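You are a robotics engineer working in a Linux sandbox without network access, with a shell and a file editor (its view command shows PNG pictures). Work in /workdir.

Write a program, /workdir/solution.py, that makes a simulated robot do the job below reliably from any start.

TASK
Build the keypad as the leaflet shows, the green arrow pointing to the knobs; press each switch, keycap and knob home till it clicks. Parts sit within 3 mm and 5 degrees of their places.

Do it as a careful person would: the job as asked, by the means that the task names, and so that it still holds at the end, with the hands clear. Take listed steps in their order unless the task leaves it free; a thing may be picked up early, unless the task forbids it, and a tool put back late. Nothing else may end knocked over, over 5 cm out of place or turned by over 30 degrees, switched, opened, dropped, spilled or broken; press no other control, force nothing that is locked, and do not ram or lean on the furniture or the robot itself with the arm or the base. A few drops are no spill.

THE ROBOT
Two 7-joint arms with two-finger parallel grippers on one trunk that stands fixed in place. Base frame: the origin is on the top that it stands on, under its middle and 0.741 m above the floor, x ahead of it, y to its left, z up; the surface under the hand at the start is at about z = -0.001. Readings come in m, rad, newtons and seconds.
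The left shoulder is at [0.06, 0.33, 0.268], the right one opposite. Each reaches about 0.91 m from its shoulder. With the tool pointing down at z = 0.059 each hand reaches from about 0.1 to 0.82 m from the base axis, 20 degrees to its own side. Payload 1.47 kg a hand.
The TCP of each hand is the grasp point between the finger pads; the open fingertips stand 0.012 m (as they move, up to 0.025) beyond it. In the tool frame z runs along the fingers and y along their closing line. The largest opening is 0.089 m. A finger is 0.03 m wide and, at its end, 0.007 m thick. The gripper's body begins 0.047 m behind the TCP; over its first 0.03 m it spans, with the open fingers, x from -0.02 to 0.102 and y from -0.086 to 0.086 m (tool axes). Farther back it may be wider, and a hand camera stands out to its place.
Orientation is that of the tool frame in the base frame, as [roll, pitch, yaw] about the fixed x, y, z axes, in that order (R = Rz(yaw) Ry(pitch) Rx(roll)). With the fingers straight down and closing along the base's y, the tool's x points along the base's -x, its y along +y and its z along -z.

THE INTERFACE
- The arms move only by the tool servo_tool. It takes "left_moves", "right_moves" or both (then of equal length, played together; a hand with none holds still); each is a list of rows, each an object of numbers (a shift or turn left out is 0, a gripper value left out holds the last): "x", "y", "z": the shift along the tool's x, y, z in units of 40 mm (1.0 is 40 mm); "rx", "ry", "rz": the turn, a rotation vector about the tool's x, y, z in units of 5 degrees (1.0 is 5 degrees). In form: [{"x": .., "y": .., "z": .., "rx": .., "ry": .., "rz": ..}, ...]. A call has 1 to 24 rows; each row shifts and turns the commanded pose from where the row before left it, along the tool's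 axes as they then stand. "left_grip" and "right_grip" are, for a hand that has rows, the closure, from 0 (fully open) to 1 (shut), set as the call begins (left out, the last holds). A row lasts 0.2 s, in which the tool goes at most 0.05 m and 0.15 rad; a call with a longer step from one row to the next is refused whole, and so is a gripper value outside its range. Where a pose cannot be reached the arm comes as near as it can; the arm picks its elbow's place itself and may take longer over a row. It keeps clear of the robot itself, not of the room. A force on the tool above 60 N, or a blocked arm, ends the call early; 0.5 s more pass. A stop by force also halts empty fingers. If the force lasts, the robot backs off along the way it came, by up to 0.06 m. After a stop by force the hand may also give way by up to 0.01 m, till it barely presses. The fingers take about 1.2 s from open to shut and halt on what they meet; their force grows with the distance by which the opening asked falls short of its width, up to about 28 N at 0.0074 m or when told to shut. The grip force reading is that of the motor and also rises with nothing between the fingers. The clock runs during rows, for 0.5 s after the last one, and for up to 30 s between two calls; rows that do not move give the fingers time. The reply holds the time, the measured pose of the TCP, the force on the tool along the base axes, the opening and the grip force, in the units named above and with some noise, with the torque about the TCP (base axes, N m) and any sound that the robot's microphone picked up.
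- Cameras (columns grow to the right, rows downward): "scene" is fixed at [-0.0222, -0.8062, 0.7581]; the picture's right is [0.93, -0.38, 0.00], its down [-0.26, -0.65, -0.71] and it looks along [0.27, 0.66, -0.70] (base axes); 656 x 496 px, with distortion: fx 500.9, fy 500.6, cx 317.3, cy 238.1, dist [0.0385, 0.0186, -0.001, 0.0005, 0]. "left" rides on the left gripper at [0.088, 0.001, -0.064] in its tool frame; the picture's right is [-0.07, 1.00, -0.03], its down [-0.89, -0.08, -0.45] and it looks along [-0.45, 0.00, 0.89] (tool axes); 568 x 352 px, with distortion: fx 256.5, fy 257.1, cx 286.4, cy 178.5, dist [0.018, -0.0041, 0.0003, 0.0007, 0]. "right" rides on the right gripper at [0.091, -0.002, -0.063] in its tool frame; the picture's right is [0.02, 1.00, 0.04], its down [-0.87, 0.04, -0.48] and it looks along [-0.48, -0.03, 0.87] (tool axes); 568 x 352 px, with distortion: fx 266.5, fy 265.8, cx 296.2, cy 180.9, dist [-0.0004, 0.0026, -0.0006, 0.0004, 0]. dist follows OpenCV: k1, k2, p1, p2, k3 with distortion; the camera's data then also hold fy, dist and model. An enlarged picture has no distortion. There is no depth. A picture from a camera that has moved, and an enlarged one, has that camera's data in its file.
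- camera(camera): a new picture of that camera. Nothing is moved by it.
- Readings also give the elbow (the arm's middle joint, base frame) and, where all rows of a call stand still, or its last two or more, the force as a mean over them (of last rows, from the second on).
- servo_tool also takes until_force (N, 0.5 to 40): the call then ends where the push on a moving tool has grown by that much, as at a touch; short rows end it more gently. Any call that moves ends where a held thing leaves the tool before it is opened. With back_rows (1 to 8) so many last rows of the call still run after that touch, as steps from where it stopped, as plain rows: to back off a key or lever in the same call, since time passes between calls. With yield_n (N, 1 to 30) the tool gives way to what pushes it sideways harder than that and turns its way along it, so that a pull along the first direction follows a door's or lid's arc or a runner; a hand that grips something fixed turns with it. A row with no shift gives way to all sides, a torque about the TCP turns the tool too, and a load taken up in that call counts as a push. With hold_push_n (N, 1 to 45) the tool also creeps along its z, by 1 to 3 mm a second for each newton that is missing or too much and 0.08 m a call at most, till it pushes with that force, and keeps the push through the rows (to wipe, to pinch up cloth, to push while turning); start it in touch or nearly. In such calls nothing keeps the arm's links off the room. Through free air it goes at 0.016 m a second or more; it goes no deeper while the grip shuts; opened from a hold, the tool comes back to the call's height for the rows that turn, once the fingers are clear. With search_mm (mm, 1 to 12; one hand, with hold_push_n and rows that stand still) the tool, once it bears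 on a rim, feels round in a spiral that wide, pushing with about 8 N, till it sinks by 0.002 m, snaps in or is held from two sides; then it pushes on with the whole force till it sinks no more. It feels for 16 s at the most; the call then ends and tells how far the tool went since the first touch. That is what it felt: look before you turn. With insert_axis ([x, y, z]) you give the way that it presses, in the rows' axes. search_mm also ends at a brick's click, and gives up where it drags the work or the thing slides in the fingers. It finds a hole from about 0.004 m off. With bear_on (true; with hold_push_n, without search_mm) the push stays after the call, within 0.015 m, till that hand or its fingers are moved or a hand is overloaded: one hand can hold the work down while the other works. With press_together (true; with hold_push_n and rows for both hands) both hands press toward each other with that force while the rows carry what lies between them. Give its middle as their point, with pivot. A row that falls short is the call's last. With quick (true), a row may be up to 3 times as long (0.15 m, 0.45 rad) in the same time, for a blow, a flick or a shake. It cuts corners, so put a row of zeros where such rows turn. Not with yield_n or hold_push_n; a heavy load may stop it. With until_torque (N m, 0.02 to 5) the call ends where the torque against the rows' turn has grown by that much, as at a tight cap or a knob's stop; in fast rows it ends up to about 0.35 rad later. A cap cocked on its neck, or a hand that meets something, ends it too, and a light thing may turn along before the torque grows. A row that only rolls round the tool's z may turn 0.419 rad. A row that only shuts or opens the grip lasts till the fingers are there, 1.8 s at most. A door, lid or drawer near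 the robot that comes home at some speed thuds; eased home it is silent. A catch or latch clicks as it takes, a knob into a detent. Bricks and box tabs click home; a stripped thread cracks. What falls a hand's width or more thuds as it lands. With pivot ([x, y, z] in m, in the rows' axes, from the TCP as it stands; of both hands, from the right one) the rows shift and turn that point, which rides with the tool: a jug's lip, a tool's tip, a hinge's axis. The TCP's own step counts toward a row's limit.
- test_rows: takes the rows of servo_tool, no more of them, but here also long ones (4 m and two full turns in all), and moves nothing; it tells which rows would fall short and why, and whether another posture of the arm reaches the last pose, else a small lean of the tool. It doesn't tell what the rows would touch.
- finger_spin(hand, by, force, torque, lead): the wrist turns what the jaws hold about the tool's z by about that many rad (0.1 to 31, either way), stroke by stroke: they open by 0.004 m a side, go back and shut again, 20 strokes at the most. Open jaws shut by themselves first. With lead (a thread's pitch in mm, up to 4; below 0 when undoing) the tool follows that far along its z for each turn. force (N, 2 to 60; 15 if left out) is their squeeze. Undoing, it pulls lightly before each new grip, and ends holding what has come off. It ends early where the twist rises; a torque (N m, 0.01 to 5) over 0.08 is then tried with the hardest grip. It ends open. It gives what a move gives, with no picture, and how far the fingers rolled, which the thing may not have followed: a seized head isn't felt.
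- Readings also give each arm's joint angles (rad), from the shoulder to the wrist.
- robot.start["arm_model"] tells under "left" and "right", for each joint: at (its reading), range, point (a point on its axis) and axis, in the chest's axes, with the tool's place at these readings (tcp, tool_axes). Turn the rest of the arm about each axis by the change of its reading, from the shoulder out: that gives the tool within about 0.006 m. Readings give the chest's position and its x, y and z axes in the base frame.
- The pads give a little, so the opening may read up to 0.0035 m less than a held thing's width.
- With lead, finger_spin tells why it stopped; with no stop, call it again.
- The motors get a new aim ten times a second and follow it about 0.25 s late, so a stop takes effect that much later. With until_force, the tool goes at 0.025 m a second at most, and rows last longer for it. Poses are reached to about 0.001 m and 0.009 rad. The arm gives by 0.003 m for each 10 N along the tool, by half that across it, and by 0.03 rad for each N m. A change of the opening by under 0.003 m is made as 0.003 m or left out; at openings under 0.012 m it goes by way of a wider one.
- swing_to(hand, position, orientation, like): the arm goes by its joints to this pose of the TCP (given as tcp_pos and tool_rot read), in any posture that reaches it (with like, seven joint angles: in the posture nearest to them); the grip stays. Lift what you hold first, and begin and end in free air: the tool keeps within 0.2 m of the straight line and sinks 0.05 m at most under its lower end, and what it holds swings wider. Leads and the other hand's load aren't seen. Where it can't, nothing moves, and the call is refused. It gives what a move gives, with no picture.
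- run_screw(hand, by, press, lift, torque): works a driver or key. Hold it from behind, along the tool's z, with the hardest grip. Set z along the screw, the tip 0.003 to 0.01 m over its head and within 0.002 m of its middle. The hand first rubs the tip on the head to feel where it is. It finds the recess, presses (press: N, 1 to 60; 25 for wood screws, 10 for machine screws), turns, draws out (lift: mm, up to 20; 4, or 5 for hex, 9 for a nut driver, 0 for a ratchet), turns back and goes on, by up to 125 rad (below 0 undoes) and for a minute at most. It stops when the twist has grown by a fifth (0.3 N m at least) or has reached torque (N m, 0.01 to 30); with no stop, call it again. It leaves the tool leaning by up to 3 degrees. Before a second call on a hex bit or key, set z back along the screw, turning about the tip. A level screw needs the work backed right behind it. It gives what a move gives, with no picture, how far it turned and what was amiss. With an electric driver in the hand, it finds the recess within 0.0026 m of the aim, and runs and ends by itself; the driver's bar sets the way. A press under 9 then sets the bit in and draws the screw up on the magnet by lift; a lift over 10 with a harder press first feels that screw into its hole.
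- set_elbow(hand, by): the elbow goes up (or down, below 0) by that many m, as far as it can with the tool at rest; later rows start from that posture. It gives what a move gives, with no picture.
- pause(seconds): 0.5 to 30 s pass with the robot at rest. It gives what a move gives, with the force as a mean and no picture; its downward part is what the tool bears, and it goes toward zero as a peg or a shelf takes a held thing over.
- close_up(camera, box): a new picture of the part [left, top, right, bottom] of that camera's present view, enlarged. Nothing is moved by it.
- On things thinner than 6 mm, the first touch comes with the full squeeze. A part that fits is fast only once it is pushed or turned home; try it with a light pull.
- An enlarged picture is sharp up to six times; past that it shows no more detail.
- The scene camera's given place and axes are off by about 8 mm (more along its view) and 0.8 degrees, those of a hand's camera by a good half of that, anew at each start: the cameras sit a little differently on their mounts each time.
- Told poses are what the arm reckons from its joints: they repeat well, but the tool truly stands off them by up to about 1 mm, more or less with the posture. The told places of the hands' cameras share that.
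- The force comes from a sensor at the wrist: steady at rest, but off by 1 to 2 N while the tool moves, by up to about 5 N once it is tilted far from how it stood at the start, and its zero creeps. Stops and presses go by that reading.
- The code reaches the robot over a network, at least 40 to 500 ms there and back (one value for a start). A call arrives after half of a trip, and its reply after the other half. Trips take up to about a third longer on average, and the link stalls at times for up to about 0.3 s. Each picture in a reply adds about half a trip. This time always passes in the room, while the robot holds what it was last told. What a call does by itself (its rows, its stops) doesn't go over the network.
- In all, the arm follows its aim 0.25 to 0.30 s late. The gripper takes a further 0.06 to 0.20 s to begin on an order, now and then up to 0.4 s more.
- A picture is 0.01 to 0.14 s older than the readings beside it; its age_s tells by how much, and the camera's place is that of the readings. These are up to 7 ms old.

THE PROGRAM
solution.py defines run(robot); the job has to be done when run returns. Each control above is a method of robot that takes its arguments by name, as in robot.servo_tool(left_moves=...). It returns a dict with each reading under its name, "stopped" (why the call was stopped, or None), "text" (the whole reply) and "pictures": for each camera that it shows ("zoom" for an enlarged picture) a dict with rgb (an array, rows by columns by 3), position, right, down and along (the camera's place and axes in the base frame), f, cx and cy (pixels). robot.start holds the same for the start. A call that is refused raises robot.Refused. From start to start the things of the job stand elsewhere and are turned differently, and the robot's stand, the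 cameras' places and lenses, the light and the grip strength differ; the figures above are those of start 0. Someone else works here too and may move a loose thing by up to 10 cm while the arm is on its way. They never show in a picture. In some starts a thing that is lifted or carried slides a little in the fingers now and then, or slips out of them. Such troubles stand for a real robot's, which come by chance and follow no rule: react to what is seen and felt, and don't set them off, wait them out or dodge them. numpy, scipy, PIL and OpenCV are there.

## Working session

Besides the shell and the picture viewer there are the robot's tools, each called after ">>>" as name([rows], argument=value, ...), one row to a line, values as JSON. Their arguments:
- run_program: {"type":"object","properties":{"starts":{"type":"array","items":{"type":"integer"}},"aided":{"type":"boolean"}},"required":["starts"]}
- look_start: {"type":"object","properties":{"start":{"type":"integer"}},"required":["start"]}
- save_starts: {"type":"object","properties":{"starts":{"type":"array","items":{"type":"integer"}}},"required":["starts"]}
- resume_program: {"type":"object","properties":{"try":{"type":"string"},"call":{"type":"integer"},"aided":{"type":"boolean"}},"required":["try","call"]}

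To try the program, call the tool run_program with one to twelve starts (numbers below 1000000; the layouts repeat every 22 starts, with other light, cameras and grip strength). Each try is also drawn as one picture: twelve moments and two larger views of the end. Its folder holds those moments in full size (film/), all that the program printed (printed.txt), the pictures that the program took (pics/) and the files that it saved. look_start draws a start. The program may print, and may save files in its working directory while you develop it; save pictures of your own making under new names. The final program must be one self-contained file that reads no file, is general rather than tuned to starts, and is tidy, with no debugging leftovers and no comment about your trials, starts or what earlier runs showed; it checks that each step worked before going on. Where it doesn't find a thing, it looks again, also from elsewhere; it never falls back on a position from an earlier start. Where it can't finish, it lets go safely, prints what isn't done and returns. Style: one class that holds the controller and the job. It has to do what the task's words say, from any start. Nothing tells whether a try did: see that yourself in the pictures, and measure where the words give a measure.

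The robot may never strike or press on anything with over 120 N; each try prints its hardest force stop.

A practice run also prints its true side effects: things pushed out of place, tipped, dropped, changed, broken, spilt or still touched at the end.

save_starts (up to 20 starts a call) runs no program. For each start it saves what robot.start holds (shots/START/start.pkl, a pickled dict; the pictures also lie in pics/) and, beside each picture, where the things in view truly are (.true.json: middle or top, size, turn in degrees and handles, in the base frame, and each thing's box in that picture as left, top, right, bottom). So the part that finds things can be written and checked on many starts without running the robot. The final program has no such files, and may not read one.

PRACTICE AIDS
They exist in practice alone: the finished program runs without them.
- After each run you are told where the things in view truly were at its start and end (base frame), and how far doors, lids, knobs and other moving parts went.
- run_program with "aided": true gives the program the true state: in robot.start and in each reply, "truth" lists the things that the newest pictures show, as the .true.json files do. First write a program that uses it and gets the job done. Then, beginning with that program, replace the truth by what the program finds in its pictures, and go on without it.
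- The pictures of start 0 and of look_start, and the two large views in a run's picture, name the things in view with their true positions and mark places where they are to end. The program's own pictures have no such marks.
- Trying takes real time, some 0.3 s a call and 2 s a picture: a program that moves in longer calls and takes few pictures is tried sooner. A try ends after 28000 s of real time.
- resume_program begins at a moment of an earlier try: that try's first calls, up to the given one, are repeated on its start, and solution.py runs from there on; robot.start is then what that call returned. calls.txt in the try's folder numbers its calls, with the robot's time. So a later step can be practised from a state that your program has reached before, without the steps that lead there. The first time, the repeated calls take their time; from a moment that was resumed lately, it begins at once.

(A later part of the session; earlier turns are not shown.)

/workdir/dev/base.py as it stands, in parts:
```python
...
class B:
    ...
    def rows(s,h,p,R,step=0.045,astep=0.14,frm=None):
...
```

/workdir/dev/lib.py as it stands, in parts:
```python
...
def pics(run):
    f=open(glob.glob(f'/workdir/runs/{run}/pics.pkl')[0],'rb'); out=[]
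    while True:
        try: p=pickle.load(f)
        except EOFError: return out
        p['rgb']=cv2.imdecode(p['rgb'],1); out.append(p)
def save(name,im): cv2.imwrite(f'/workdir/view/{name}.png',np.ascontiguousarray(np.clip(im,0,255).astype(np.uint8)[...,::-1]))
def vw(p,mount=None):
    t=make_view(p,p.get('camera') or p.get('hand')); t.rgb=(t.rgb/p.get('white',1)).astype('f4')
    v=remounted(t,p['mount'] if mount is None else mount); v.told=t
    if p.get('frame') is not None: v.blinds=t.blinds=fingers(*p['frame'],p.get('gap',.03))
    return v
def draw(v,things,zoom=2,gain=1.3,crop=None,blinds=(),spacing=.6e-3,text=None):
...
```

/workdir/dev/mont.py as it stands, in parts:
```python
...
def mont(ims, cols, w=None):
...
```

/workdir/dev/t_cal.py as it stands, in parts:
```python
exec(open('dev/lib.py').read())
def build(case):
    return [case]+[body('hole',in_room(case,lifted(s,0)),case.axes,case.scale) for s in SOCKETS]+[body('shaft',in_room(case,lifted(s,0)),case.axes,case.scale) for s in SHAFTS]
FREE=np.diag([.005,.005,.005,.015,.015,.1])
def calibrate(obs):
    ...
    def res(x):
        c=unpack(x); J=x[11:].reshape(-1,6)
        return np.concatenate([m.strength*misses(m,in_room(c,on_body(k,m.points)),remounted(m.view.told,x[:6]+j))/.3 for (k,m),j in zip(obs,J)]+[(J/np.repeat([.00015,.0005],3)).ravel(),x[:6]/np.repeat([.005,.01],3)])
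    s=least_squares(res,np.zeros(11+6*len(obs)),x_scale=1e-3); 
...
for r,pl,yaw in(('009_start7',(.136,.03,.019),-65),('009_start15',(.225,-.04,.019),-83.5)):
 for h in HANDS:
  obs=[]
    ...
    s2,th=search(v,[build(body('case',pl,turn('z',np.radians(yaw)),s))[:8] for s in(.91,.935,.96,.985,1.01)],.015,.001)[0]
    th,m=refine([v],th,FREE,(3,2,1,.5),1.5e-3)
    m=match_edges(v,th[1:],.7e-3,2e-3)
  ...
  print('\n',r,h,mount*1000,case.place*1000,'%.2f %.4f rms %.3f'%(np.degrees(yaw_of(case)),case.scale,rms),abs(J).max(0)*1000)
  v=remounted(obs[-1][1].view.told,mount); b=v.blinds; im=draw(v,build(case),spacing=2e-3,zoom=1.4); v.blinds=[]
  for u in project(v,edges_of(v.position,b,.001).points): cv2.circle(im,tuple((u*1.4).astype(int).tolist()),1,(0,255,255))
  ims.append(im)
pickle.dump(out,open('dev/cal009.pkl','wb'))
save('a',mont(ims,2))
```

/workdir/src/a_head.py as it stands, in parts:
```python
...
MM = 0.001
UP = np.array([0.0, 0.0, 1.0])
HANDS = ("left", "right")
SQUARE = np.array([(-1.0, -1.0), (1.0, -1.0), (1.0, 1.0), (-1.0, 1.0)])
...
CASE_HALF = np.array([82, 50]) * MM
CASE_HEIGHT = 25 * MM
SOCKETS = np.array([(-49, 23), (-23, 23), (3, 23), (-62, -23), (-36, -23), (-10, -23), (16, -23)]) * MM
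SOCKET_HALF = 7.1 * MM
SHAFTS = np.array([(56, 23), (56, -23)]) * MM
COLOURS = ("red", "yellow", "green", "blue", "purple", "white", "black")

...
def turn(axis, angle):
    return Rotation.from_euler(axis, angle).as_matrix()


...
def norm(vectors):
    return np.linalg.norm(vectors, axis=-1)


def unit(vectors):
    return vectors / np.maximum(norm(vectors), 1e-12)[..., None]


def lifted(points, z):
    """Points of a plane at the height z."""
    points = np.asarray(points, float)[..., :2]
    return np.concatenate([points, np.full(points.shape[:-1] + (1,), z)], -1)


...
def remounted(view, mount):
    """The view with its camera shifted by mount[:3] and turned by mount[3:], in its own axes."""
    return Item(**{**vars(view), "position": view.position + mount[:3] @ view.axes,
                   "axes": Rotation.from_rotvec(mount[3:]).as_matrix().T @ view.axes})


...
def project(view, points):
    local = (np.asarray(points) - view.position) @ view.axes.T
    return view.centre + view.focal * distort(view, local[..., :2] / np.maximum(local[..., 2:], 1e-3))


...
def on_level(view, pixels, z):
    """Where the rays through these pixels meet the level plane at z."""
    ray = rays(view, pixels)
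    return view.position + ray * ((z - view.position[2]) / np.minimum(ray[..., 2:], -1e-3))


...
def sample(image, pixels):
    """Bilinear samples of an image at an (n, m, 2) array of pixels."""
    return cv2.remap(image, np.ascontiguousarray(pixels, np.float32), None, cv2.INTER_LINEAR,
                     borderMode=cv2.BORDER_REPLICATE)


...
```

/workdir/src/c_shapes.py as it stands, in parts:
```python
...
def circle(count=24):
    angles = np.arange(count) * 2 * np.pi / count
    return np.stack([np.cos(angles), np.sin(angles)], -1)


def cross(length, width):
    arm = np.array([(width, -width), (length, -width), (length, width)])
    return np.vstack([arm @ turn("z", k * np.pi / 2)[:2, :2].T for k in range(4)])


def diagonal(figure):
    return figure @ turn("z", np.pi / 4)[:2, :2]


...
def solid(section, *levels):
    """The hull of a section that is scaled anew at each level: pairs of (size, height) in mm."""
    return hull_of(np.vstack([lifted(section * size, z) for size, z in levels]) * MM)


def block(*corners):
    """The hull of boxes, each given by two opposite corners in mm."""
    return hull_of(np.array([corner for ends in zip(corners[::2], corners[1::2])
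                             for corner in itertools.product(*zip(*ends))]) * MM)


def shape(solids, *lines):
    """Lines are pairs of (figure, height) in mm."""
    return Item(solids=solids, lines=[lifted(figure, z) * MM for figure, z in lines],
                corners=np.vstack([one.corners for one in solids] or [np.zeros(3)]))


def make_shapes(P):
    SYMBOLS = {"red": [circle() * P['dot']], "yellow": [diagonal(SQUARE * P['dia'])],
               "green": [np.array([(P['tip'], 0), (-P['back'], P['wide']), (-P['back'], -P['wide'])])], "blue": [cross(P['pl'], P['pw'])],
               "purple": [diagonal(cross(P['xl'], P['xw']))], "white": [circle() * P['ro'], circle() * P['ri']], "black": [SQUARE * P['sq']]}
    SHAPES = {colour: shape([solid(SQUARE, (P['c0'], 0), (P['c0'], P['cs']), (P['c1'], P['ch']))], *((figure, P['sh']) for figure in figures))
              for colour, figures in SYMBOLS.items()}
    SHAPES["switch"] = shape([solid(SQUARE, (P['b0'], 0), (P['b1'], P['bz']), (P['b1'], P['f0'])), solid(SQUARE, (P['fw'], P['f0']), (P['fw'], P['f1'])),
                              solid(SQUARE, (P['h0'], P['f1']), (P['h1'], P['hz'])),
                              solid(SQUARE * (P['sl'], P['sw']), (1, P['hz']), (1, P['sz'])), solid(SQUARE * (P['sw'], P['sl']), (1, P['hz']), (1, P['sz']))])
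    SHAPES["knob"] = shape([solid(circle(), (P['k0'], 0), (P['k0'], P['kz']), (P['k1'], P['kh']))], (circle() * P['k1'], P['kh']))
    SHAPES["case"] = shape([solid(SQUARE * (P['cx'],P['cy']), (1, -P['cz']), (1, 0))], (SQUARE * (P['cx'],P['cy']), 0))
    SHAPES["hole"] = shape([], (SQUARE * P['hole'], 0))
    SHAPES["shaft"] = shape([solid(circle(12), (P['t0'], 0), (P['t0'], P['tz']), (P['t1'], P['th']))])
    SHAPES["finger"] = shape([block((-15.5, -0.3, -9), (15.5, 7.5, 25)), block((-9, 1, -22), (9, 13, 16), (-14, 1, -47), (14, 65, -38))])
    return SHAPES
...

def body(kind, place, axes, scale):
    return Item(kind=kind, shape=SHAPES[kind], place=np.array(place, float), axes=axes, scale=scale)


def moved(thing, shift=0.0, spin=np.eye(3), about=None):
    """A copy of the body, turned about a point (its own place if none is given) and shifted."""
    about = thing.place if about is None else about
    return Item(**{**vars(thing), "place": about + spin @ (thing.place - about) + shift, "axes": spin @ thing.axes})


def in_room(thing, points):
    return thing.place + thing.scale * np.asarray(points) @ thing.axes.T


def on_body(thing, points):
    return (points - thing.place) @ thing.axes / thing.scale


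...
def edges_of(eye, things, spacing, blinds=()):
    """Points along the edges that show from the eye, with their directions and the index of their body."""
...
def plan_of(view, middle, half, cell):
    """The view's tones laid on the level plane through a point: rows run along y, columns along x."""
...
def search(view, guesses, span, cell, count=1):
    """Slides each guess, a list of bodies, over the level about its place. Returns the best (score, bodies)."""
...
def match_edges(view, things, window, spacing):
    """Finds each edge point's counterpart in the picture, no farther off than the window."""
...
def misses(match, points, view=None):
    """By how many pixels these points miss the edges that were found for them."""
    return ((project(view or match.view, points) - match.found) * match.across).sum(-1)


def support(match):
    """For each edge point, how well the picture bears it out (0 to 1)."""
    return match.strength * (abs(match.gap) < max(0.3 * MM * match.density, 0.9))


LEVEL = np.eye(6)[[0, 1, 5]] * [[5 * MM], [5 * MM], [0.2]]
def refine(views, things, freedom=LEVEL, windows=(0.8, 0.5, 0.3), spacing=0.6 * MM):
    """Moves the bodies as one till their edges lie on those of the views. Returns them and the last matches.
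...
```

View /workdir/view/a.png

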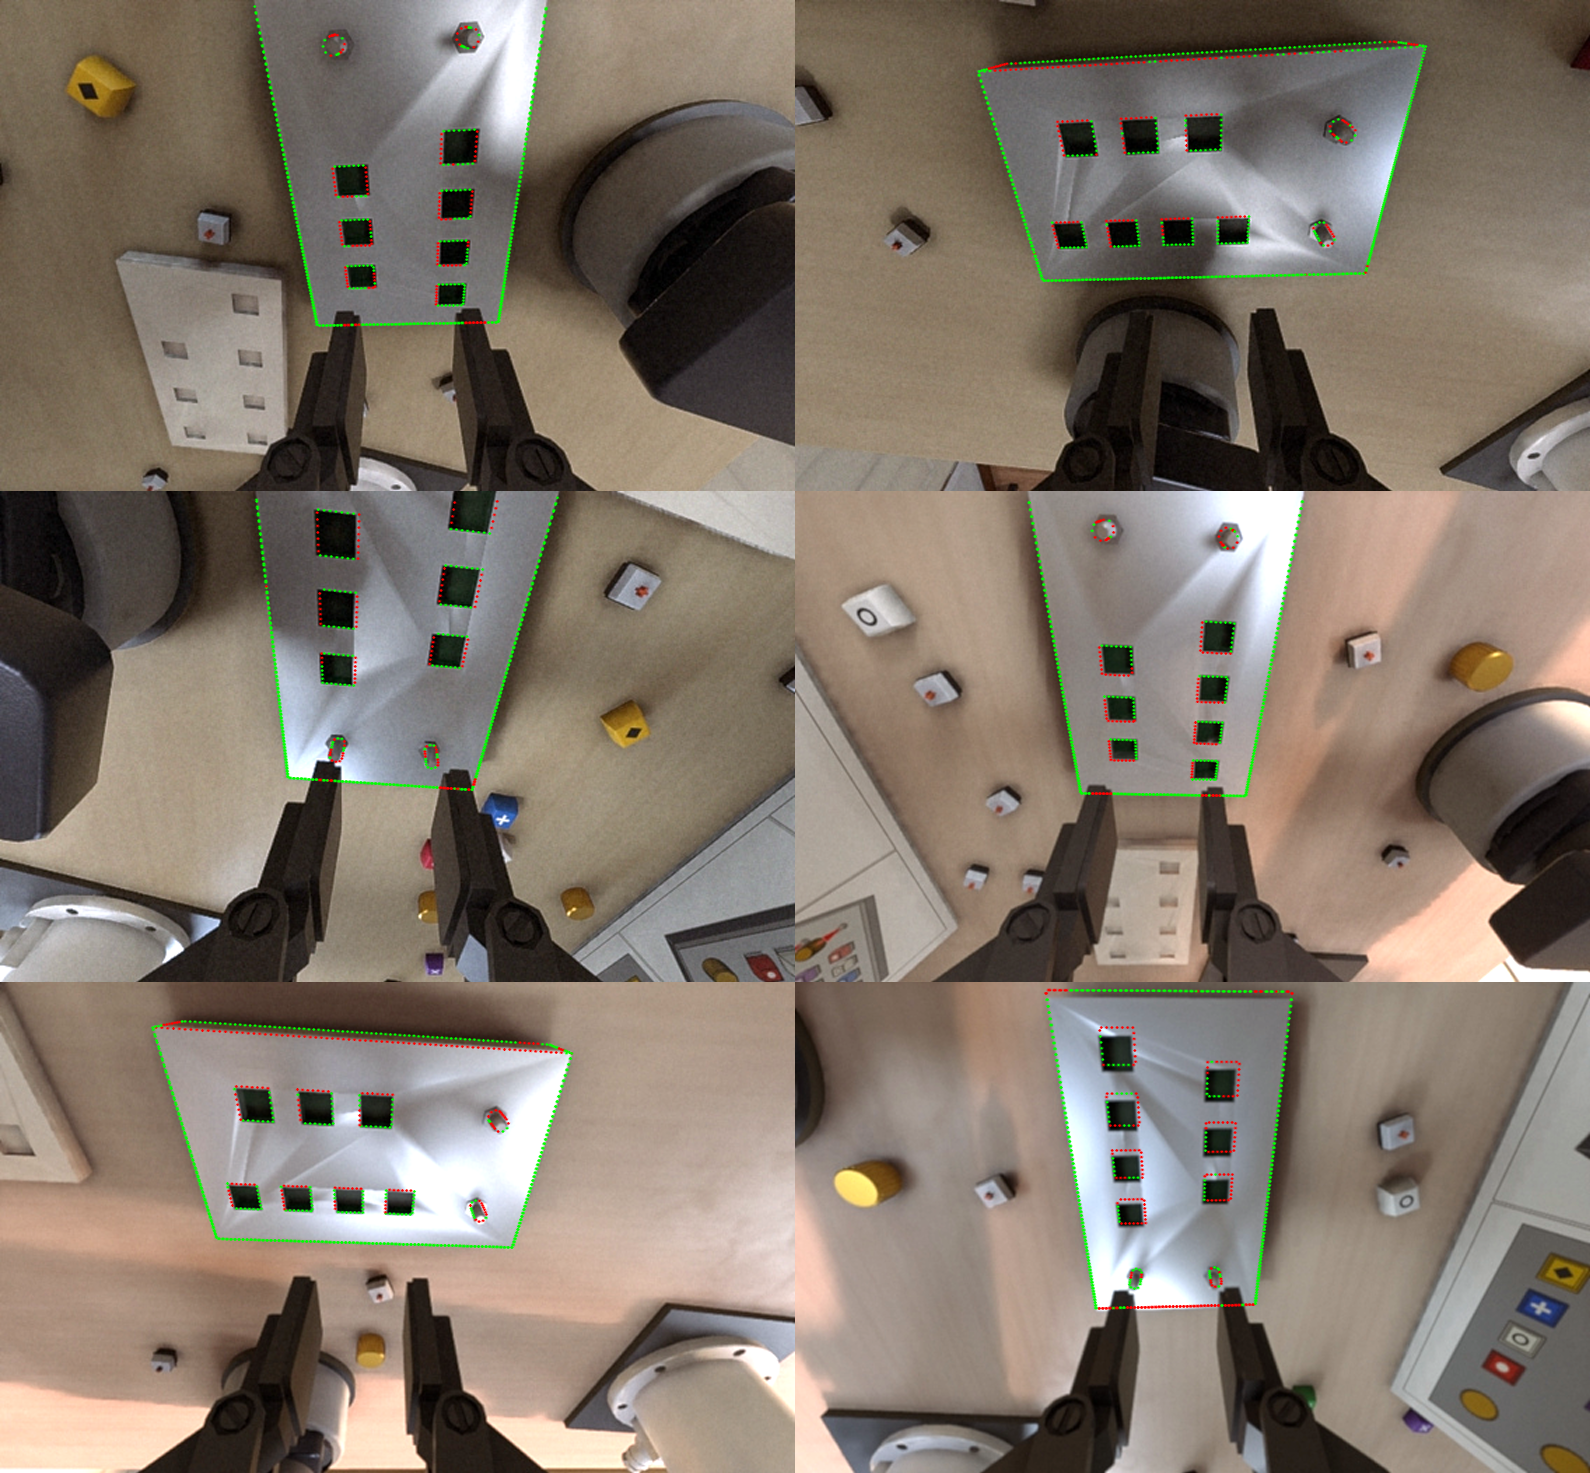

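```bash
cd /workdir && rm view/a.png && python3 - <<'EOF'
s=open('dev/t_cal.py').read()
s=s.replace("th,m=refine([v],th,FREE,(3,2,1,.5),1.5e-3)","th[0].shape=shape([],(SQUARE*.01,0)); th,m=refine([v],th,FREE,(3,2,1,.5,.5),1.e-3)")
s=s.replace("  v=remounted(obs[-1]","""  rows=[]
  for k,m in obs:
    k.shape=shape([],(SQUARE*(82,50),0)); mm=match_edges(m.view,build(k)[:8],2e-3,1e-3); L=on_body(k,mm.points)*1000; D=on_body(k,on_level(m.view,mm.found,k.place[2])-on_level(m.view,project(m.view,mm.points),k.place[2])+mm.points)*1000-L
    row=[np.median(D[(mm.owner==0)&(abs(L[:,ax]-val)<.01),ax]) for ax,val in((0,82),(0,-82),(1,50),(1,-50))]
    Lh=L[:,:2]-SOCKETS[mm.owner-1]*1000
    row+=[np.median(D[(mm.owner>0)&(abs(Lh[:,ax]-val)<.01),ax]) for ax,val in((0,7.1),(0,-7.1),(1,7.1),(1,-7.1))]
    rows.append(row+list(on_body(k,m.view.position)*1000))
  print(np.array(rows).round(2))
  v=remounted(obs[-1]""")
open('dev/t_cal.py','w').write(s)
EOF
python3 -W ignore dev/t_cal.py
```

```text
case 189 1.00 | case 187 1.00 | case 196 1.00 | 
 009_start7 left [-1.982 -0.143  0.073  1.904 -2.532 -1.208] [135.22   29.21   25.928] -65.16 0.9320 rms 0.132 [0.021 0.06  0.053 0.134 0.112 0.29 ]
[[   nan  -0.67   1.16   0.86  -0.13   0.16  -0.12   0.14  63.25   2.41 151.26]
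 [ -0.05    nan   1.16   0.91  -0.08   0.12  -0.09   0.09 -63.44   1.14 151.04]
 [ -0.28  -0.71   1.17   0.91  -0.12   0.1   -0.11   0.09   0.06  64.91 150.9 ]]
survey 201 1.00 | survey 115 1.00 | survey 138 1.00 | case 201 1.00 | case 161 1.00 | case 201 1.00 | 
 009_start7 right [-4.632  4.629  4.281  0.843  6.203  2.037] [135.337  29.427  24.407] -65.19 0.9856 rms 0.160 [0.181 0.219 0.132 0.379 0.309 0.332]
[[  0.25  -0.87   1.35   0.59  -0.31   0.4   -0.26   0.3  228.56 208.46 229.56]
 [  0.59  -0.46    nan   0.53  -0.26   0.14  -0.08   0.1   81.83  -1.96 234.7 ]
 [  0.27  -0.72   1.14    nan  -0.13   0.12  -0.05   0.24 -92.01 -37.22 229.48]
 [   nan  -0.68   1.16   0.85  -0.14   0.11  -0.12   0.09  54.09   6.27 145.29]
 [ -0.01    nan   1.11   0.89  -0.06   0.08  -0.08   0.1  -57.65  -3.53 145.21]
 [ -0.33  -0.63   1.15   0.88  -0.11   0.09  -0.13   0.09  -6.24  57.93 145.15]]
survey 111 1.00 | case 186 1.00 | case 175 1.00 | case 186 0.99 | 
 009_start15 left [ 2.97  -1.904 -0.923  3.719 -0.719 -6.739] [224.652 -40.677  14.754] -83.27 0.9563 rms 0.160 [0.106 0.089 0.041 0.283 0.273 0.169]
[[ -0.    -1.35    nan   0.44  -0.24   0.33  -0.23   0.18 -99.57   7.07 248.75]
 [   nan  -0.82   1.26   0.69  -0.24   0.18  -0.17   0.17  67.87  -4.1  157.27]
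 [  0.17    nan   1.31   0.76  -0.13   0.19  -0.15   0.18 -67.26   8.6  156.41]
 [ -0.03  -0.73   1.27   0.74  -0.18   0.16  -0.16   0.14   7.54  69.78 156.29]]
survey 147 0.94 | survey 181 1.00 | case 181 0.98 | case 181 1.00 | case 181 0.99 | 
 009_start15 right [-4.127 -4.516 -1.176 -1.994 -2.991 -0.243] [224.807 -40.905   7.022] -83.48 0.9481 rms 0.194 [0.14  0.074 0.093 0.172 0.429 0.154]
[[   2.11   -1.76    0.96    0.57   -0.57    0.77   -0.82    0.24  244.22   23.03  252.75]
 [   1.46   -2.1     1.95    0.14   -0.59    0.55   -0.64    0.28 -188.38  -28.01  255.7 ]
 [   0.12   -1.16    1.45    0.61   -0.33    0.27   -0.29    0.24   60.34    0.86  163.52]
 [   0.44   -0.84    1.47    0.56   -0.15    0.17   -0.23    0.22  -60.79    2.83  163.94]
 [   0.08   -0.87    1.55    0.54   -0.28    0.25   -0.18    0.24   -0.     63.09  163.24]]
```

```bash
cd /workdir && python3 - <<'EOF'
s=open('src/a_head.py').read()
s=s.replace("SOCKETS = np.array([(-49, 23), (-23, 23), (3, 23), (-62, -23), (-36, -23), (-10, -23), (16, -23)]) * MM","SOCKETS = np.array([(26 * k - 48.6, 22) for k in range(3)] + [(26 * k - 61.6, -24) for k in range(4)]) * MM")
s=s.replace("SHAFTS = np.array([(56, 23), (56, -23)]) * MM","SHAFTS = np.array([(56, 22), (56, -24)]) * MM")
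open('src/a_head.py','w').write(s)
s=open('dev/t_cal.py').read()
s=s.replace("x[:6]/np.repeat([.005,.01],3)]","x[:6]/np.repeat([.005,.01],3),[(c.scale-SC)/.001]]").replace(" for h in HANDS:"," SC=.9856 if '7' in r else .953\n for h in HANDS:").replace("  print(np.array(rows).round(2))\n","")
s=s.replace("  rows=[]","""  VS=[remounted(m.view.told,mount+j) for (k,m),j in zip(obs,J)][-3:]
  for sh in build(case)[8:]:
    th,m=refine(VS,[sh],np.eye(6)[:3]*.003,(1.5,1,.5),.3e-3); print('shaft',on_body(case,th[0].place)*1000,[round(float(support(k).mean()),2) for k in m])
  rows=[]""")
open('dev/t_cal.py','w').write(s)
EOF
python3 -W ignore dev/t_cal.py
cat > dev/t_shape.py <<'EOF'
exec(open('dev/lib.py').read())
from scipy.spatial import cKDTree
cal=pickle.load(open('dev/cal009.pkl','rb'))
def kind_of(n): return 'switch' if 'switch' in n else 'knob' if 'knob' in n else n.split()[0]
data=[]
for r in('009_start7','009_start15'):
    for p in pics(r):
        if not isinstance(p['tag'],tuple): continue
        mount,pl,ax,s=cal[r,p['camera']]; v=vw(p,mount); k=kind_of(p['tag'][1])
        sc,th=search(v,[[body(k,lifted(p['tag'][2],pl[2]-.025*s),turn('z',np.radians(p['tag'][3]+90*i)),s)] for i in range(4)],.004,.0002)[0]
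        th,m=refine([v],th); data.append([v,th,k])
for it in range(4):
    for group,keys in(((('switch',),'b0 b1 bz f0 f1 fw h0 h1 hz sl sw sz')),(COLOURS,'dot dia tip back wide pl pw xl xw ro ri sq c0 cs c1 ch sh'),(('knob',),'k0 kz k1 kh')):
        keys=keys.split(); D=[d for d in data if d[2] in group]; A=[];b=[]
        sets=[make_shapes({**PAR,k:PAR[k]+.05}) for k in keys]; sup=[]
        for d in D:
            d[1][0].shape=SHAPES[d[2]]; d[1],m=refine([d[0]],d[1],spacing=.3e-3); m=m[0]; v=d[0]; sup.append(support(m).mean())
            def dist(sh):
                e=edges_of(v.position,[Item(**{**vars(d[1][0]),'shape':sh})],.1e-3); u=project(v,e.points); t=unit(project(v,e.points+1e-4*e.along)-u); n=t[:,::-1]*(1,-1)
                q=project(v,m.points); i=cKDTree(u).query(q)[1]
                return ((u[i]-q)*n[i]).sum(1)*(n[i]*m.across).sum(1)
            J=np.stack([dist(s[d[2]])/.05 for s in sets],1); r0=misses(m,m.points)
            Jp=np.stack([misses(m,m.points+.01*(mo[:3]+np.cross(mo[3:],m.points-d[1][0].place)))-r0 for mo in LEVEL],1)
            w=np.sqrt(m.strength/(1+(r0/(2.5 if it<2 else 1))**2))*(abs(J).max(1)<2*m.density); Q=np.linalg.qr(Jp*w[:,None])[0]; J=J*w[:,None]; r0=r0*w
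            A.append(J-Q@(Q.T@J)); b.append(r0-Q@(Q.T@r0))
        A=np.vstack(A); b=np.concatenate(b); x=np.linalg.solve(A.T@A+20*np.eye(len(keys)),-A.T@b)
        for k,dx in zip(keys,x): PAR[k]=round(float(PAR[k]+dx),2)
        SHAPES=make_shapes(PAR)
        if it in(0,3): print(it,'%.2f min %.2f'%(np.mean(sup),min(sup)),{k:PAR[k] for k in keys})
save('b',mont([draw(d[0],d[1],crop=380) for d in data[:10]+data[30:38:3]+data[38:39]+data[-1:]+data[13:14]],4))
EOF
python3 -W ignore dev/t_shape.py
```

```text
case 189 1.00 | case 187 1.00 | case 196 1.00 | 
 009_start7 left [-2.18  -3.015 -1.706  1.944 -2.555 -1.191] [135.863  29.949  17.84 ] -65.16 0.9856 rms 0.132 [0.017 0.057 0.051 0.131 0.104 0.287]
shaft [55.881 22.18   0.609] [0.77, 0.74, 0.7]
shaft [ 55.993 -24.121   0.538] [0.77, 0.64, 0.84]
survey 201 1.00 | survey 115 1.00 | survey 138 1.00 | case 201 1.00 | case 161 1.00 | case 201 1.00 | 
 009_start7 right [-4.633  4.629  4.282  0.846  6.209  2.037] [136.066  30.198  24.405] -65.19 0.9856 rms 0.160 [0.181 0.219 0.132 0.378 0.311 0.329]
shaft [56.072 22.068  0.505] [nan, 0.6, 0.82]
shaft [ 56.4   -24.568  -0.264] [nan, 0.47, 0.82]
survey 111 1.00 | case 186 1.00 | case 175 1.00 | case 186 0.99 | 
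 009_start15 left [ 2.97  -1.621 -0.994  3.99  -0.614 -6.78 ] [225.536 -40.159  15.368] -83.26 0.9538 rms 0.163 [0.155 0.121 0.024 0.286 0.307 0.201]
shaft [55.892 22.201  0.587] [0.68, 0.65, 0.82]
shaft [ 55.714 -23.968   0.512] [0.68, 0.64, 0.77]
survey 144 0.93 | survey 181 1.00 | case 181 0.98 | case 181 1.00 | case 181 0.99 | 
 009_start15 right [-4.168 -4.548 -1.614 -1.624 -3.071  0.229] [225.742 -40.412   6.802] -83.50 0.9516 rms 0.188 [0.103 0.108 0.107 0.271 0.305 0.096]
shaft [56.391 22.299 -0.476] [0.75, 0.58, 0.64]
shaft [ 55.519 -23.855   0.054] [0.19, 0.53, 0.54]
0 0.76 min 0.55 {'b0': 5.69, 'b1': 6.9, 'bz': 2.16, 'f0': 6.71, 'f1': 7.37, 'fw': 7.83, 'h0': 7.2, 'h1': 6.13, 'hz': 13.07, 'sl': 1.98, 'sw': 0.6, 'sz': 16.91}
0 0.86 min 0.68 {'dot': 3.25, 'dia': 3.11, 'tip': 4.53, 'back': 3.3, 'wide': 4.09, 'pl': 4.35, 'pw': 1.04, 'xl': 5.04, 'xw': 0.99, 'ro': 4.03, 'ri': 2.6, 'sq': 3.1, 'c0': 8.95, 'cs': 5.44, 'c1': 7.26, 'ch': 14.0, 'sh': 14.11}
0 0.86 min 0.81 {'k0': 11.03, 'kz': 16.04, 'k1': 10.1, 'kh': 17.24}
3 0.92 min 0.81 {'b0': 5.7, 'b1': 6.91, 'bz': 2.29, 'f0': 6.82, 'f1': 7.37, 'fw': 7.84, 'h0': 7.25, 'h1': 6.3, 'hz': 12.96, 'sl': 1.97, 'sw': 0.59, 'sz': 16.83}
3 0.93 min 0.76 {'dot': 3.23, 'dia': 3.11, 'tip': 4.54, 'back': 3.21, 'wide': 4.12, 'pl': 4.35, 'pw': 1.04, 'xl': 5.05, 'xw': 0.99, 'ro': 4.04, 'ri': 2.6, 'sq': 3.09, 'c0': 9.0, 'cs': 5.41, 'c1': 7.29, 'ch': 13.59, 'sh': 13.82}
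3 0.89 min 0.82 {'k0': 11.11, 'kz': 15.81, 'k1': 10.12, 'kh': 17.16}
```

View /workdir/view/b.png

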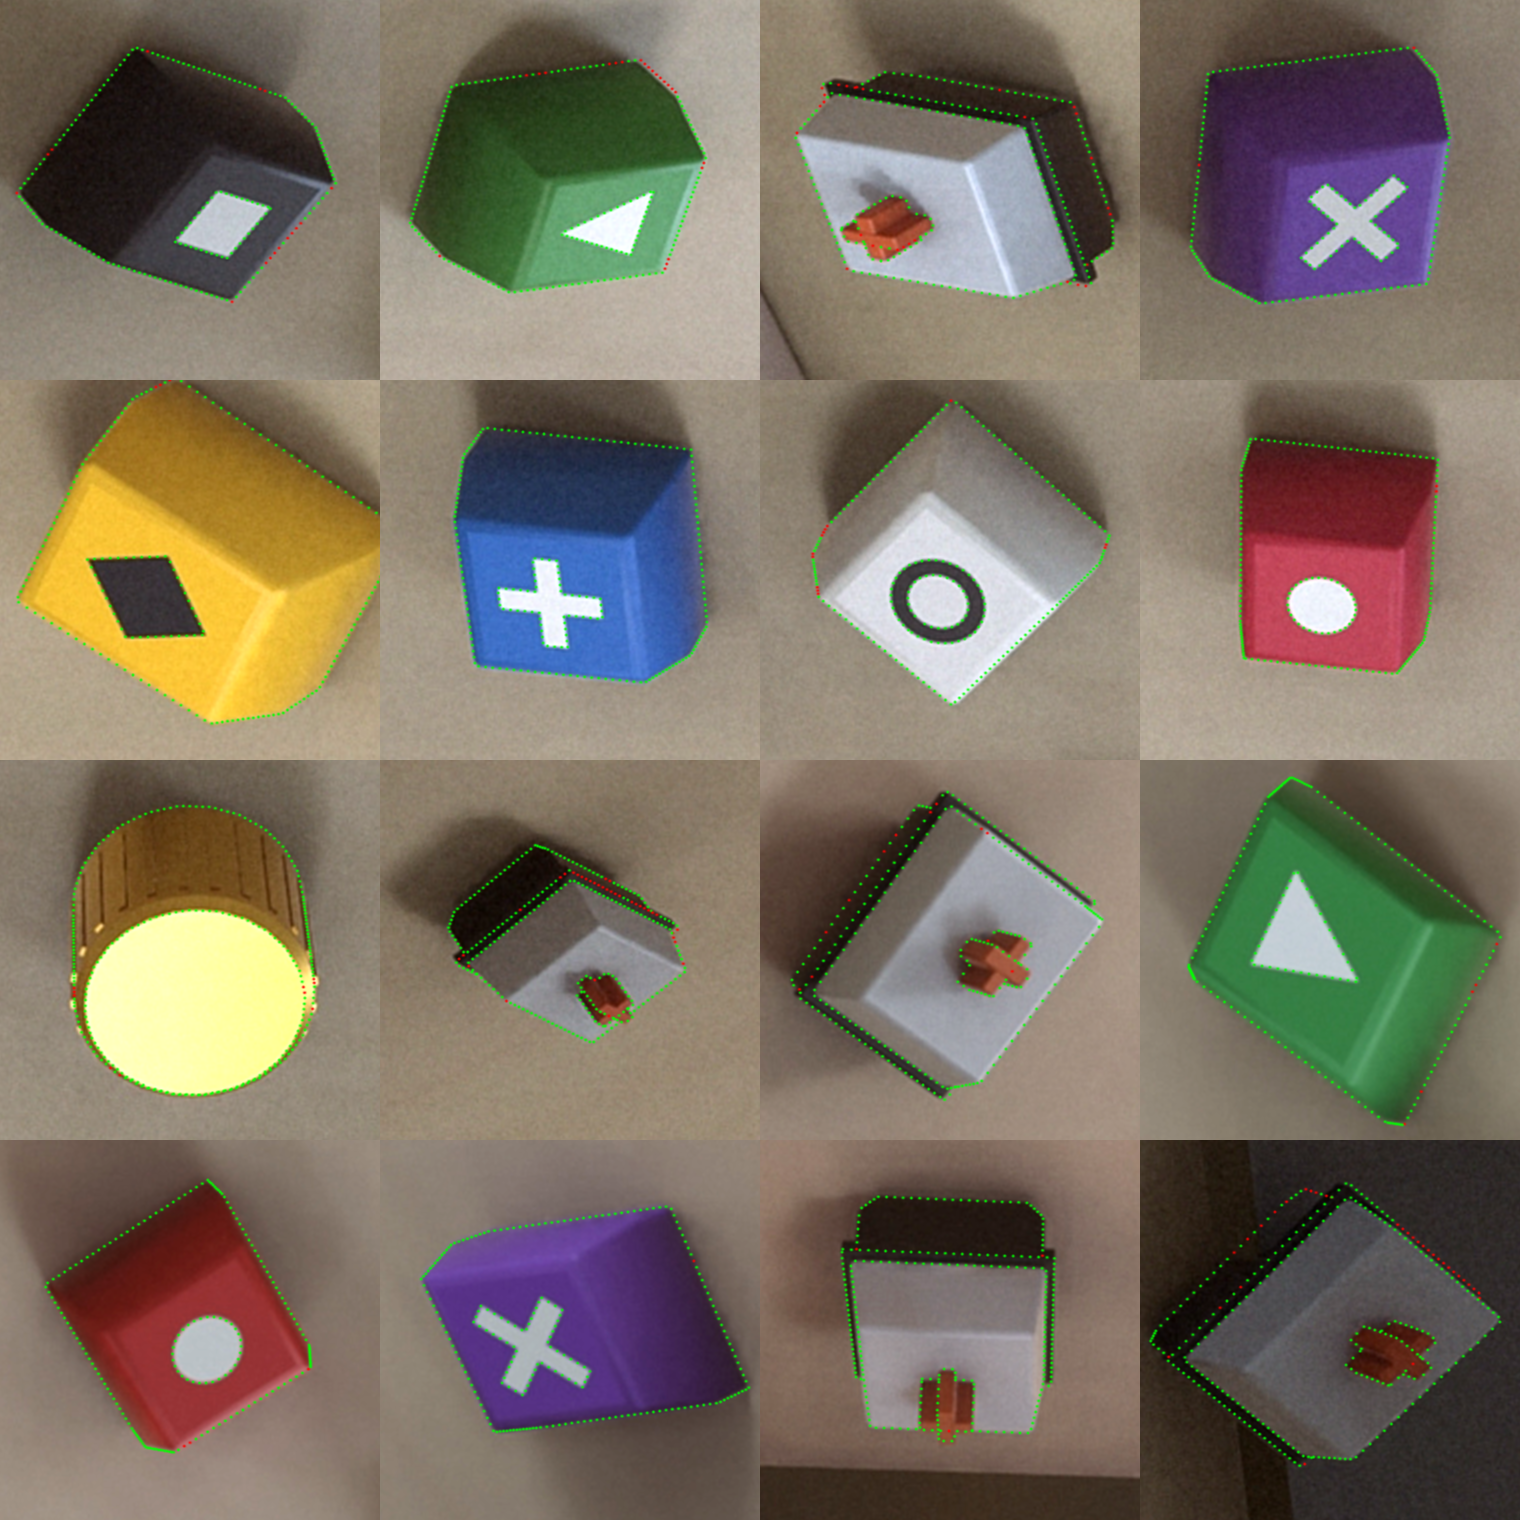

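```bash
cd /workdir && python3 -c "
import cv2; i=cv2.imread('view/a.png'); cv2.imwrite('view/a.png',i[490:])"
```

```text
(no output)
```

View /workdir/view/a.png

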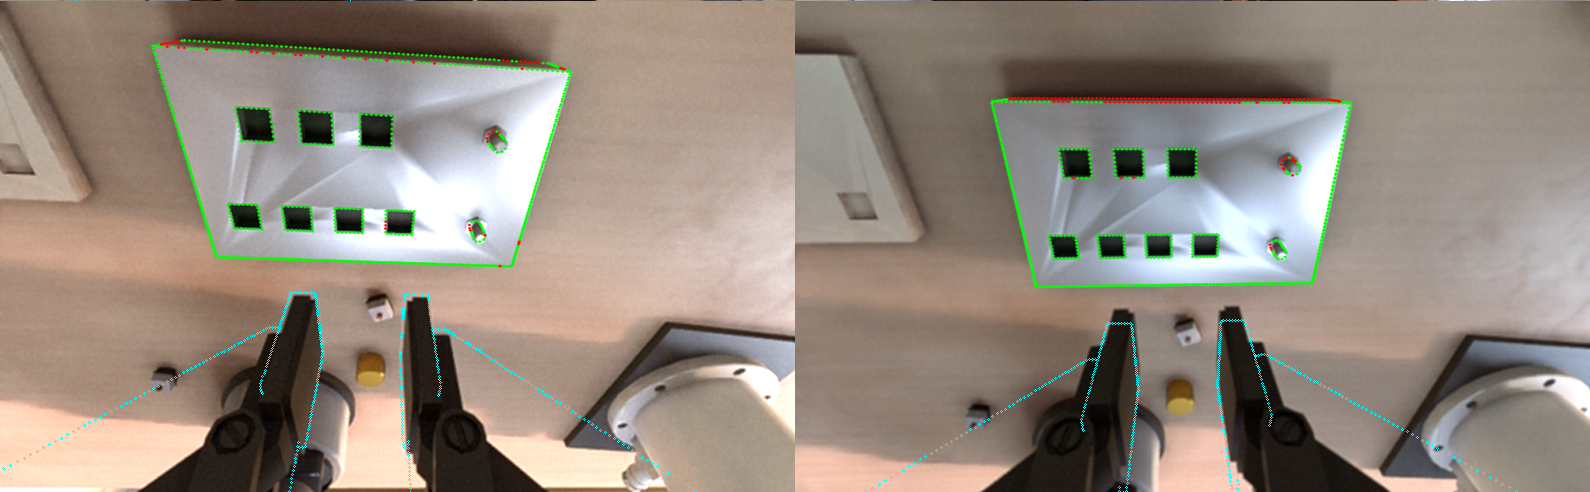

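```bash
cd /workdir && python3 - <<'EOF'
s=open('src/c_shapes.py').read()
a=s.index('def make_shapes'); b=s.index('def body(')
s=s[:a]+'''SYMBOLS = {"red": [circle() * 3.23], "yellow": [diagonal(SQUARE * 3.11)], "black": [SQUARE * 3.09],
           "green": [np.array([(4.54, 0), (-3.21, 4.12), (-3.21, -4.12)])], "blue": [cross(4.35, 1.04)],
           "purple": [diagonal(cross(5.05, 0.99))], "white": [circle() * 4.04, circle() * 2.6]}
SHAPES = {
    **{colour: shape([solid(SQUARE, (9, 0), (9, 5.4), (7.3, 13.6))], *((figure, 13.8) for figure in figures))
       for colour, figures in SYMBOLS.items()},
    "switch": shape([solid(SQUARE, (5.7, 0), (6.9, 2.3), (6.9, 6.8)), solid(SQUARE, (7.83, 6.8), (7.83, 7.4)),
                     solid(SQUARE, (7.25, 7.4), (6.3, 13)), solid(SQUARE * (1.97, 0.6), (1, 13), (1, 16.8)),
                     solid(SQUARE * (0.6, 1.97), (1, 13), (1, 16.8))]),
    "knob": shape([solid(circle(), (11.1, 0), (11.1, 15.8), (10.1, 17.1))], (circle() * 10.1, 17.1)),
    "case": shape([solid(SQUARE * CASE_HALF / MM, (1, -CASE_HEIGHT / MM), (1, 0))], (SQUARE * CASE_HALF / MM, 0)),
    "plate": shape([], (SQUARE * CASE_HALF / MM, 0)),
    "hole": shape([], (SQUARE * 7.0, 0)),
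    "shaft": shape([solid(circle(12), (3, 2), (3, 11.5), (2, 12.5))]),
    "finger": shape([block((-15.3, -0.2, -9), (15.3, 7.5, 24.8)), block((-12, 2, -14), (12, 14, 16)),
                     block((-10, 2, -18), (10, 19, -4), (-12, 1, -47), (12, 45, -42))])}
# A spot on each part's top (distance from the middle along the diagonals and height, in mm) and its tint.
TINTS = {"red": (5, 13.8, (1, 0.25, 0.3)), "yellow": (5, 13.8, (1, 0.78, 0.15)), "green": (5, 13.8, (0.42, 1, 0.42)),
         "blue": (5, 13.8, (0.25, 0.5, 1)), "purple": (5.6, 13.8, (0.65, 0.32, 1)), "white": (5, 13.8, (1, 1, 1)),
         "black": (5, 13.8, (1, 1, 1)), "switch": (0.3, 16.8, (1, 0.45, 0.25)), "knob": (4, 17.1, (1, 0.75, 0.25))}


'''+s[b:]
open('src/c_shapes.py','w').write(s)
s=open('src/a_head.py').read()
s=s.replace("SOCKET_HALF = 7.1 * MM\n","").replace("COLOURS = (","SEATS = np.vstack([SOCKETS, SHAFTS])\nCOLOURS = (")
open('src/a_head.py','w').write(s)
EOF
cat > src/d_find.py <<'EOF'


# ---------------------------------------------------------------- finding the parts and the case

# How high over the plate the foot of a part is once it has clicked home.
SEATED = {"hole": 0.0, "shaft": 0.0, "switch": -6.7 * MM, "knob": 3 * MM, **dict.fromkeys(COLOURS, 3 * MM)}


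def symmetry(kind):
    """The smallest turn after which a part looks the same."""
    return {"green": 2 * np.pi, "knob": np.radians(15)}.get(kind, np.pi / 2)


def middle_of(part):
    return in_room(part, UP * part.shape.corners[:, 2].max() / 2)


def seated(case, seat, kind):
    return body(kind, in_room(case, lifted(SEATS[seat], SEATED[kind])), case.axes, case.scale)


def assembly(case, stacks):
    """The plate and what shows of each seat's stack of parts."""
    return [case] + [seated(case, seat, kind) for seat, stack in enumerate(stacks) for kind in stack[1:] or stack]


def colour_at(view, points):
    return np.median(sample(cv2.blur(view.rgb, (3, 3)), project(view, points)[None])[0], axis=0)


def likeness(view, part):
    """How well the picture bears out this part, by its edges and its colour: near 1 if it is there."""
    match = match_edges(view, [part], 0.5 * MM, 0.6 * MM)
    if len(match.points) < 40:
        return 0.0
    spot, height, tint = TINTS[part.kind]
    colour = colour_at(view, in_room(part, lifted(SQUARE * spot, height) * MM)) + 1
    return support(match).mean() - max(norm(colour / colour.max() - tint) - 0.3, 0)


def find_part(view, kind, place, scale, span):
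    """The best match for an upright part of this kind near a place, with its likeness."""
    guesses = [[body(kind, place, turn("z", yaw), scale)] for yaw in np.arange(0, symmetry(kind) - 0.01, np.pi / 20)]
    (part,), _ = refine([view], search(view, guesses, span, 0.45 * MM)[0][1])
    part.likeness = likeness(view, part)
    return part


def small_things(view, z):
    """Places on the level z where the view shows something small with edges all round, the clearest first."""
    plan, points, shown = plan_of(view, on_level(view, view.centre, z), 0.36, 1.5 * MM)
    gx, gy = (cv2.Scharr(plan, -1, *order, scale=1 / 16) for order in ((1, 0), (0, 1)))
    power = (gx * gx + gy * gy).sum(2) + 0.25 ** 2
    xx, xy, yy = (cv2.GaussianBlur(shown * product.sum(2) / power, (0, 0), 6) for product in (gx * gx, gx * gy, gy * gy))
    roundness = (xx + yy) / 2 - np.hypot((xx - yy) / 2, xy)
    peaks = (roundness > 0.03) & (roundness == cv2.dilate(roundness, np.ones((15, 15), np.uint8)))
    return points[peaks][np.argsort(-roundness[peaks])]


def case_likeness(match):
    """How well the picture bears out the plate's rim and, above all, the seats."""
    rim, seats = support(match)[match.owner == 0], support(match)[match.owner > 0]
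    return 0.3 * rim.sum() / (len(rim) + 3) + 0.7 * seats.sum() / (len(seats) + 3)


def fit_case(view, case, stacks, span, rough):
    """The case near a guess, with its likeness. A rough fit allows for a camera that is not yet calibrated."""
    guesses = [assembly(body("plate", case.place, turn("z", yaw) @ case.axes, scale), stacks)
               for yaw in np.radians([0, -1, 1, -2, 2])
               for scale in case.scale * (np.linspace(0.94, 1.06, 5) if rough else np.ones(1))]
    freedom = np.diag([5 * MM, 5 * MM, 5 * MM, 0.015, 0.015, 0.1]) if rough else LEVEL
    things, (match,) = refine([view], search(view, guesses, span, MM)[0][1], freedom, (1.5, 1.0, 0.6, 0.5), 1.2 * MM)
    return Item(**vars(things[0]), likeness=case_likeness(match), seen=len(set(match.owner)) - 1)


def find_case(view, z, scale, stacks, rough):
    """The best match for the case anywhere in the view."""
    middle = on_level(view, view.centre, z)
    guesses = [assembly(body("plate", middle, turn("z", yaw), scale), [["hole"]] * len(SOCKETS))
               for yaw in np.radians(np.arange(0, 360, 4))]
    return max((fit_case(view, moved(things[0], spin=turn("z", flip)), stacks, 6 * MM, rough)
                for _, things in search(view, guesses, 0.3, 3 * MM, count=2) for flip in (0, np.pi)),
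               key=lambda case: case.likeness * min(case.seen, 5))
EOF
cat > dev/t_id.py <<'EOF'
exec(open('dev/lib.py').read())
def kind_of(n): return 'switch' if 'switch' in n else 'knob' if 'knob' in n else n.split()[0]
rng=np.random.default_rng(0); ims=[]
for r in('009_start7','009_start15'):
    out=[]
    for p in pics(r):
        v=vw(p)
        if p['tag']=='survey':
            t0=time.time(); c=find_case(v,.019,.96,[['hole']]*7+[['shaft']]*2,True); print('case %.2f %d %.1fs'%(c.likeness,c.seen,time.time()-t0),c.place[:2],end=' | ')
            im=np.clip(v.rgb*1.2,0,255).astype('u1')
            for i,u in enumerate(project(v,small_things(v,.003))): cv2.circle(im,tuple(u.astype(int).tolist()),7,(0,255,0))
            ims.append(im)
        if not isinstance(p['tag'],tuple) or p['tag'][0]!='far': continue
        k=kind_of(p['tag'][1]); pl=lifted(p['tag'][2]+rng.normal(0,.002,3),-.005); t0=time.time()
        res=sorted([find_part(v,kk,pl,.96,.012) for kk in TINTS],key=lambda q:-q.likeness)
        out.append('%s%s %.2f (%s %.2f)'%('' if res[0].kind==k else 'WRONG '+k+' ',res[0].kind,res[0].likeness,res[1].kind,res[1].likeness))
    print('\n',out,time.time()-t0)
save('a',mont([ims[k] for k in(0,2,5,10,13,15)],3,520))
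EOF
python3 -W ignore dev/t_id.py
```

```text
case 0.90 9 0.9s [0.135 0.033] | case 0.18 9 0.9s [ 0.336 -0.655] | case 0.35 9 0.9s [0.208 0.218] | case 0.36 9 0.9s [-0.068 -0.628] | case 0.90 5 0.9s [0.142 0.031] | case 0.36 9 0.9s [ 0.52  -0.132] | case 0.16 9 0.9s [0.398 0.494] | case 0.93 8 0.9s [0.131 0.029] | case 0.14 9 0.9s [ 0.427 -0.428] | case 0.42 9 0.8s [0.482 0.165] | 
 ['black 0.60 (white 0.55)', 'green 0.46 (black 0.23)', 'switch 0.61 (black 0.40)', 'purple 0.62 (blue 0.32)', 'yellow 0.47 (switch 0.36)', 'blue 0.54 (purple 0.32)', 'WRONG white black 0.63 (white 0.53)', 'red 0.72 (switch 0.45)', 'knob 0.52 (yellow 0.36)', 'switch 0.69 (black 0.36)', 'switch 0.74 (white 0.49)', 'switch 0.85 (black 0.49)', 'switch 0.42 (black 0.36)', 'switch 0.73 (black 0.46)', 'switch 0.73 (black 0.72)'] 0.9059107303619385
case 0.98 6 0.9s [ 0.224 -0.036] | case 0.31 9 0.9s [ 0.078 -0.322] | case 0.27 9 0.8s [0.336 0.655] | case 0.81 9 0.9s [ 0.223 -0.042] | case 0.16 8 0.9s [ 0.019 -0.608] | case 0.90 9 0.9s [ 0.226 -0.035] | case 0.13 8 0.9s [ 0.271 -0.49 ] | case 0.35 5 0.8s [0.755 0.07 ] | case 0.40 9 0.8s [0.215 0.227] | case 0.93 7 0.8s [ 0.222 -0.039] | 
 ['switch 0.91 (black 0.46)', 'switch 0.76 (black 0.39)', 'switch 0.87 (black 0.45)', 'black 0.51 (white 0.31)', 'green 0.38 (blue -0.07)', 'yellow 0.49 (knob 0.25)', 'blue 0.42 (purple 0.26)', 'red 0.46 (yellow 0.28)', 'switch 0.48 (white 0.37)', 'WRONG purple black 0.30 (white 0.21)', 'knob 0.44 (yellow 0.27)', 'switch 0.55 (black 0.28)', 'white 0.46 (black 0.42)', 'switch 0.46 (black 0.37)', 'switch 0.66 (black 0.32)'] 0.3690156936645508
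```

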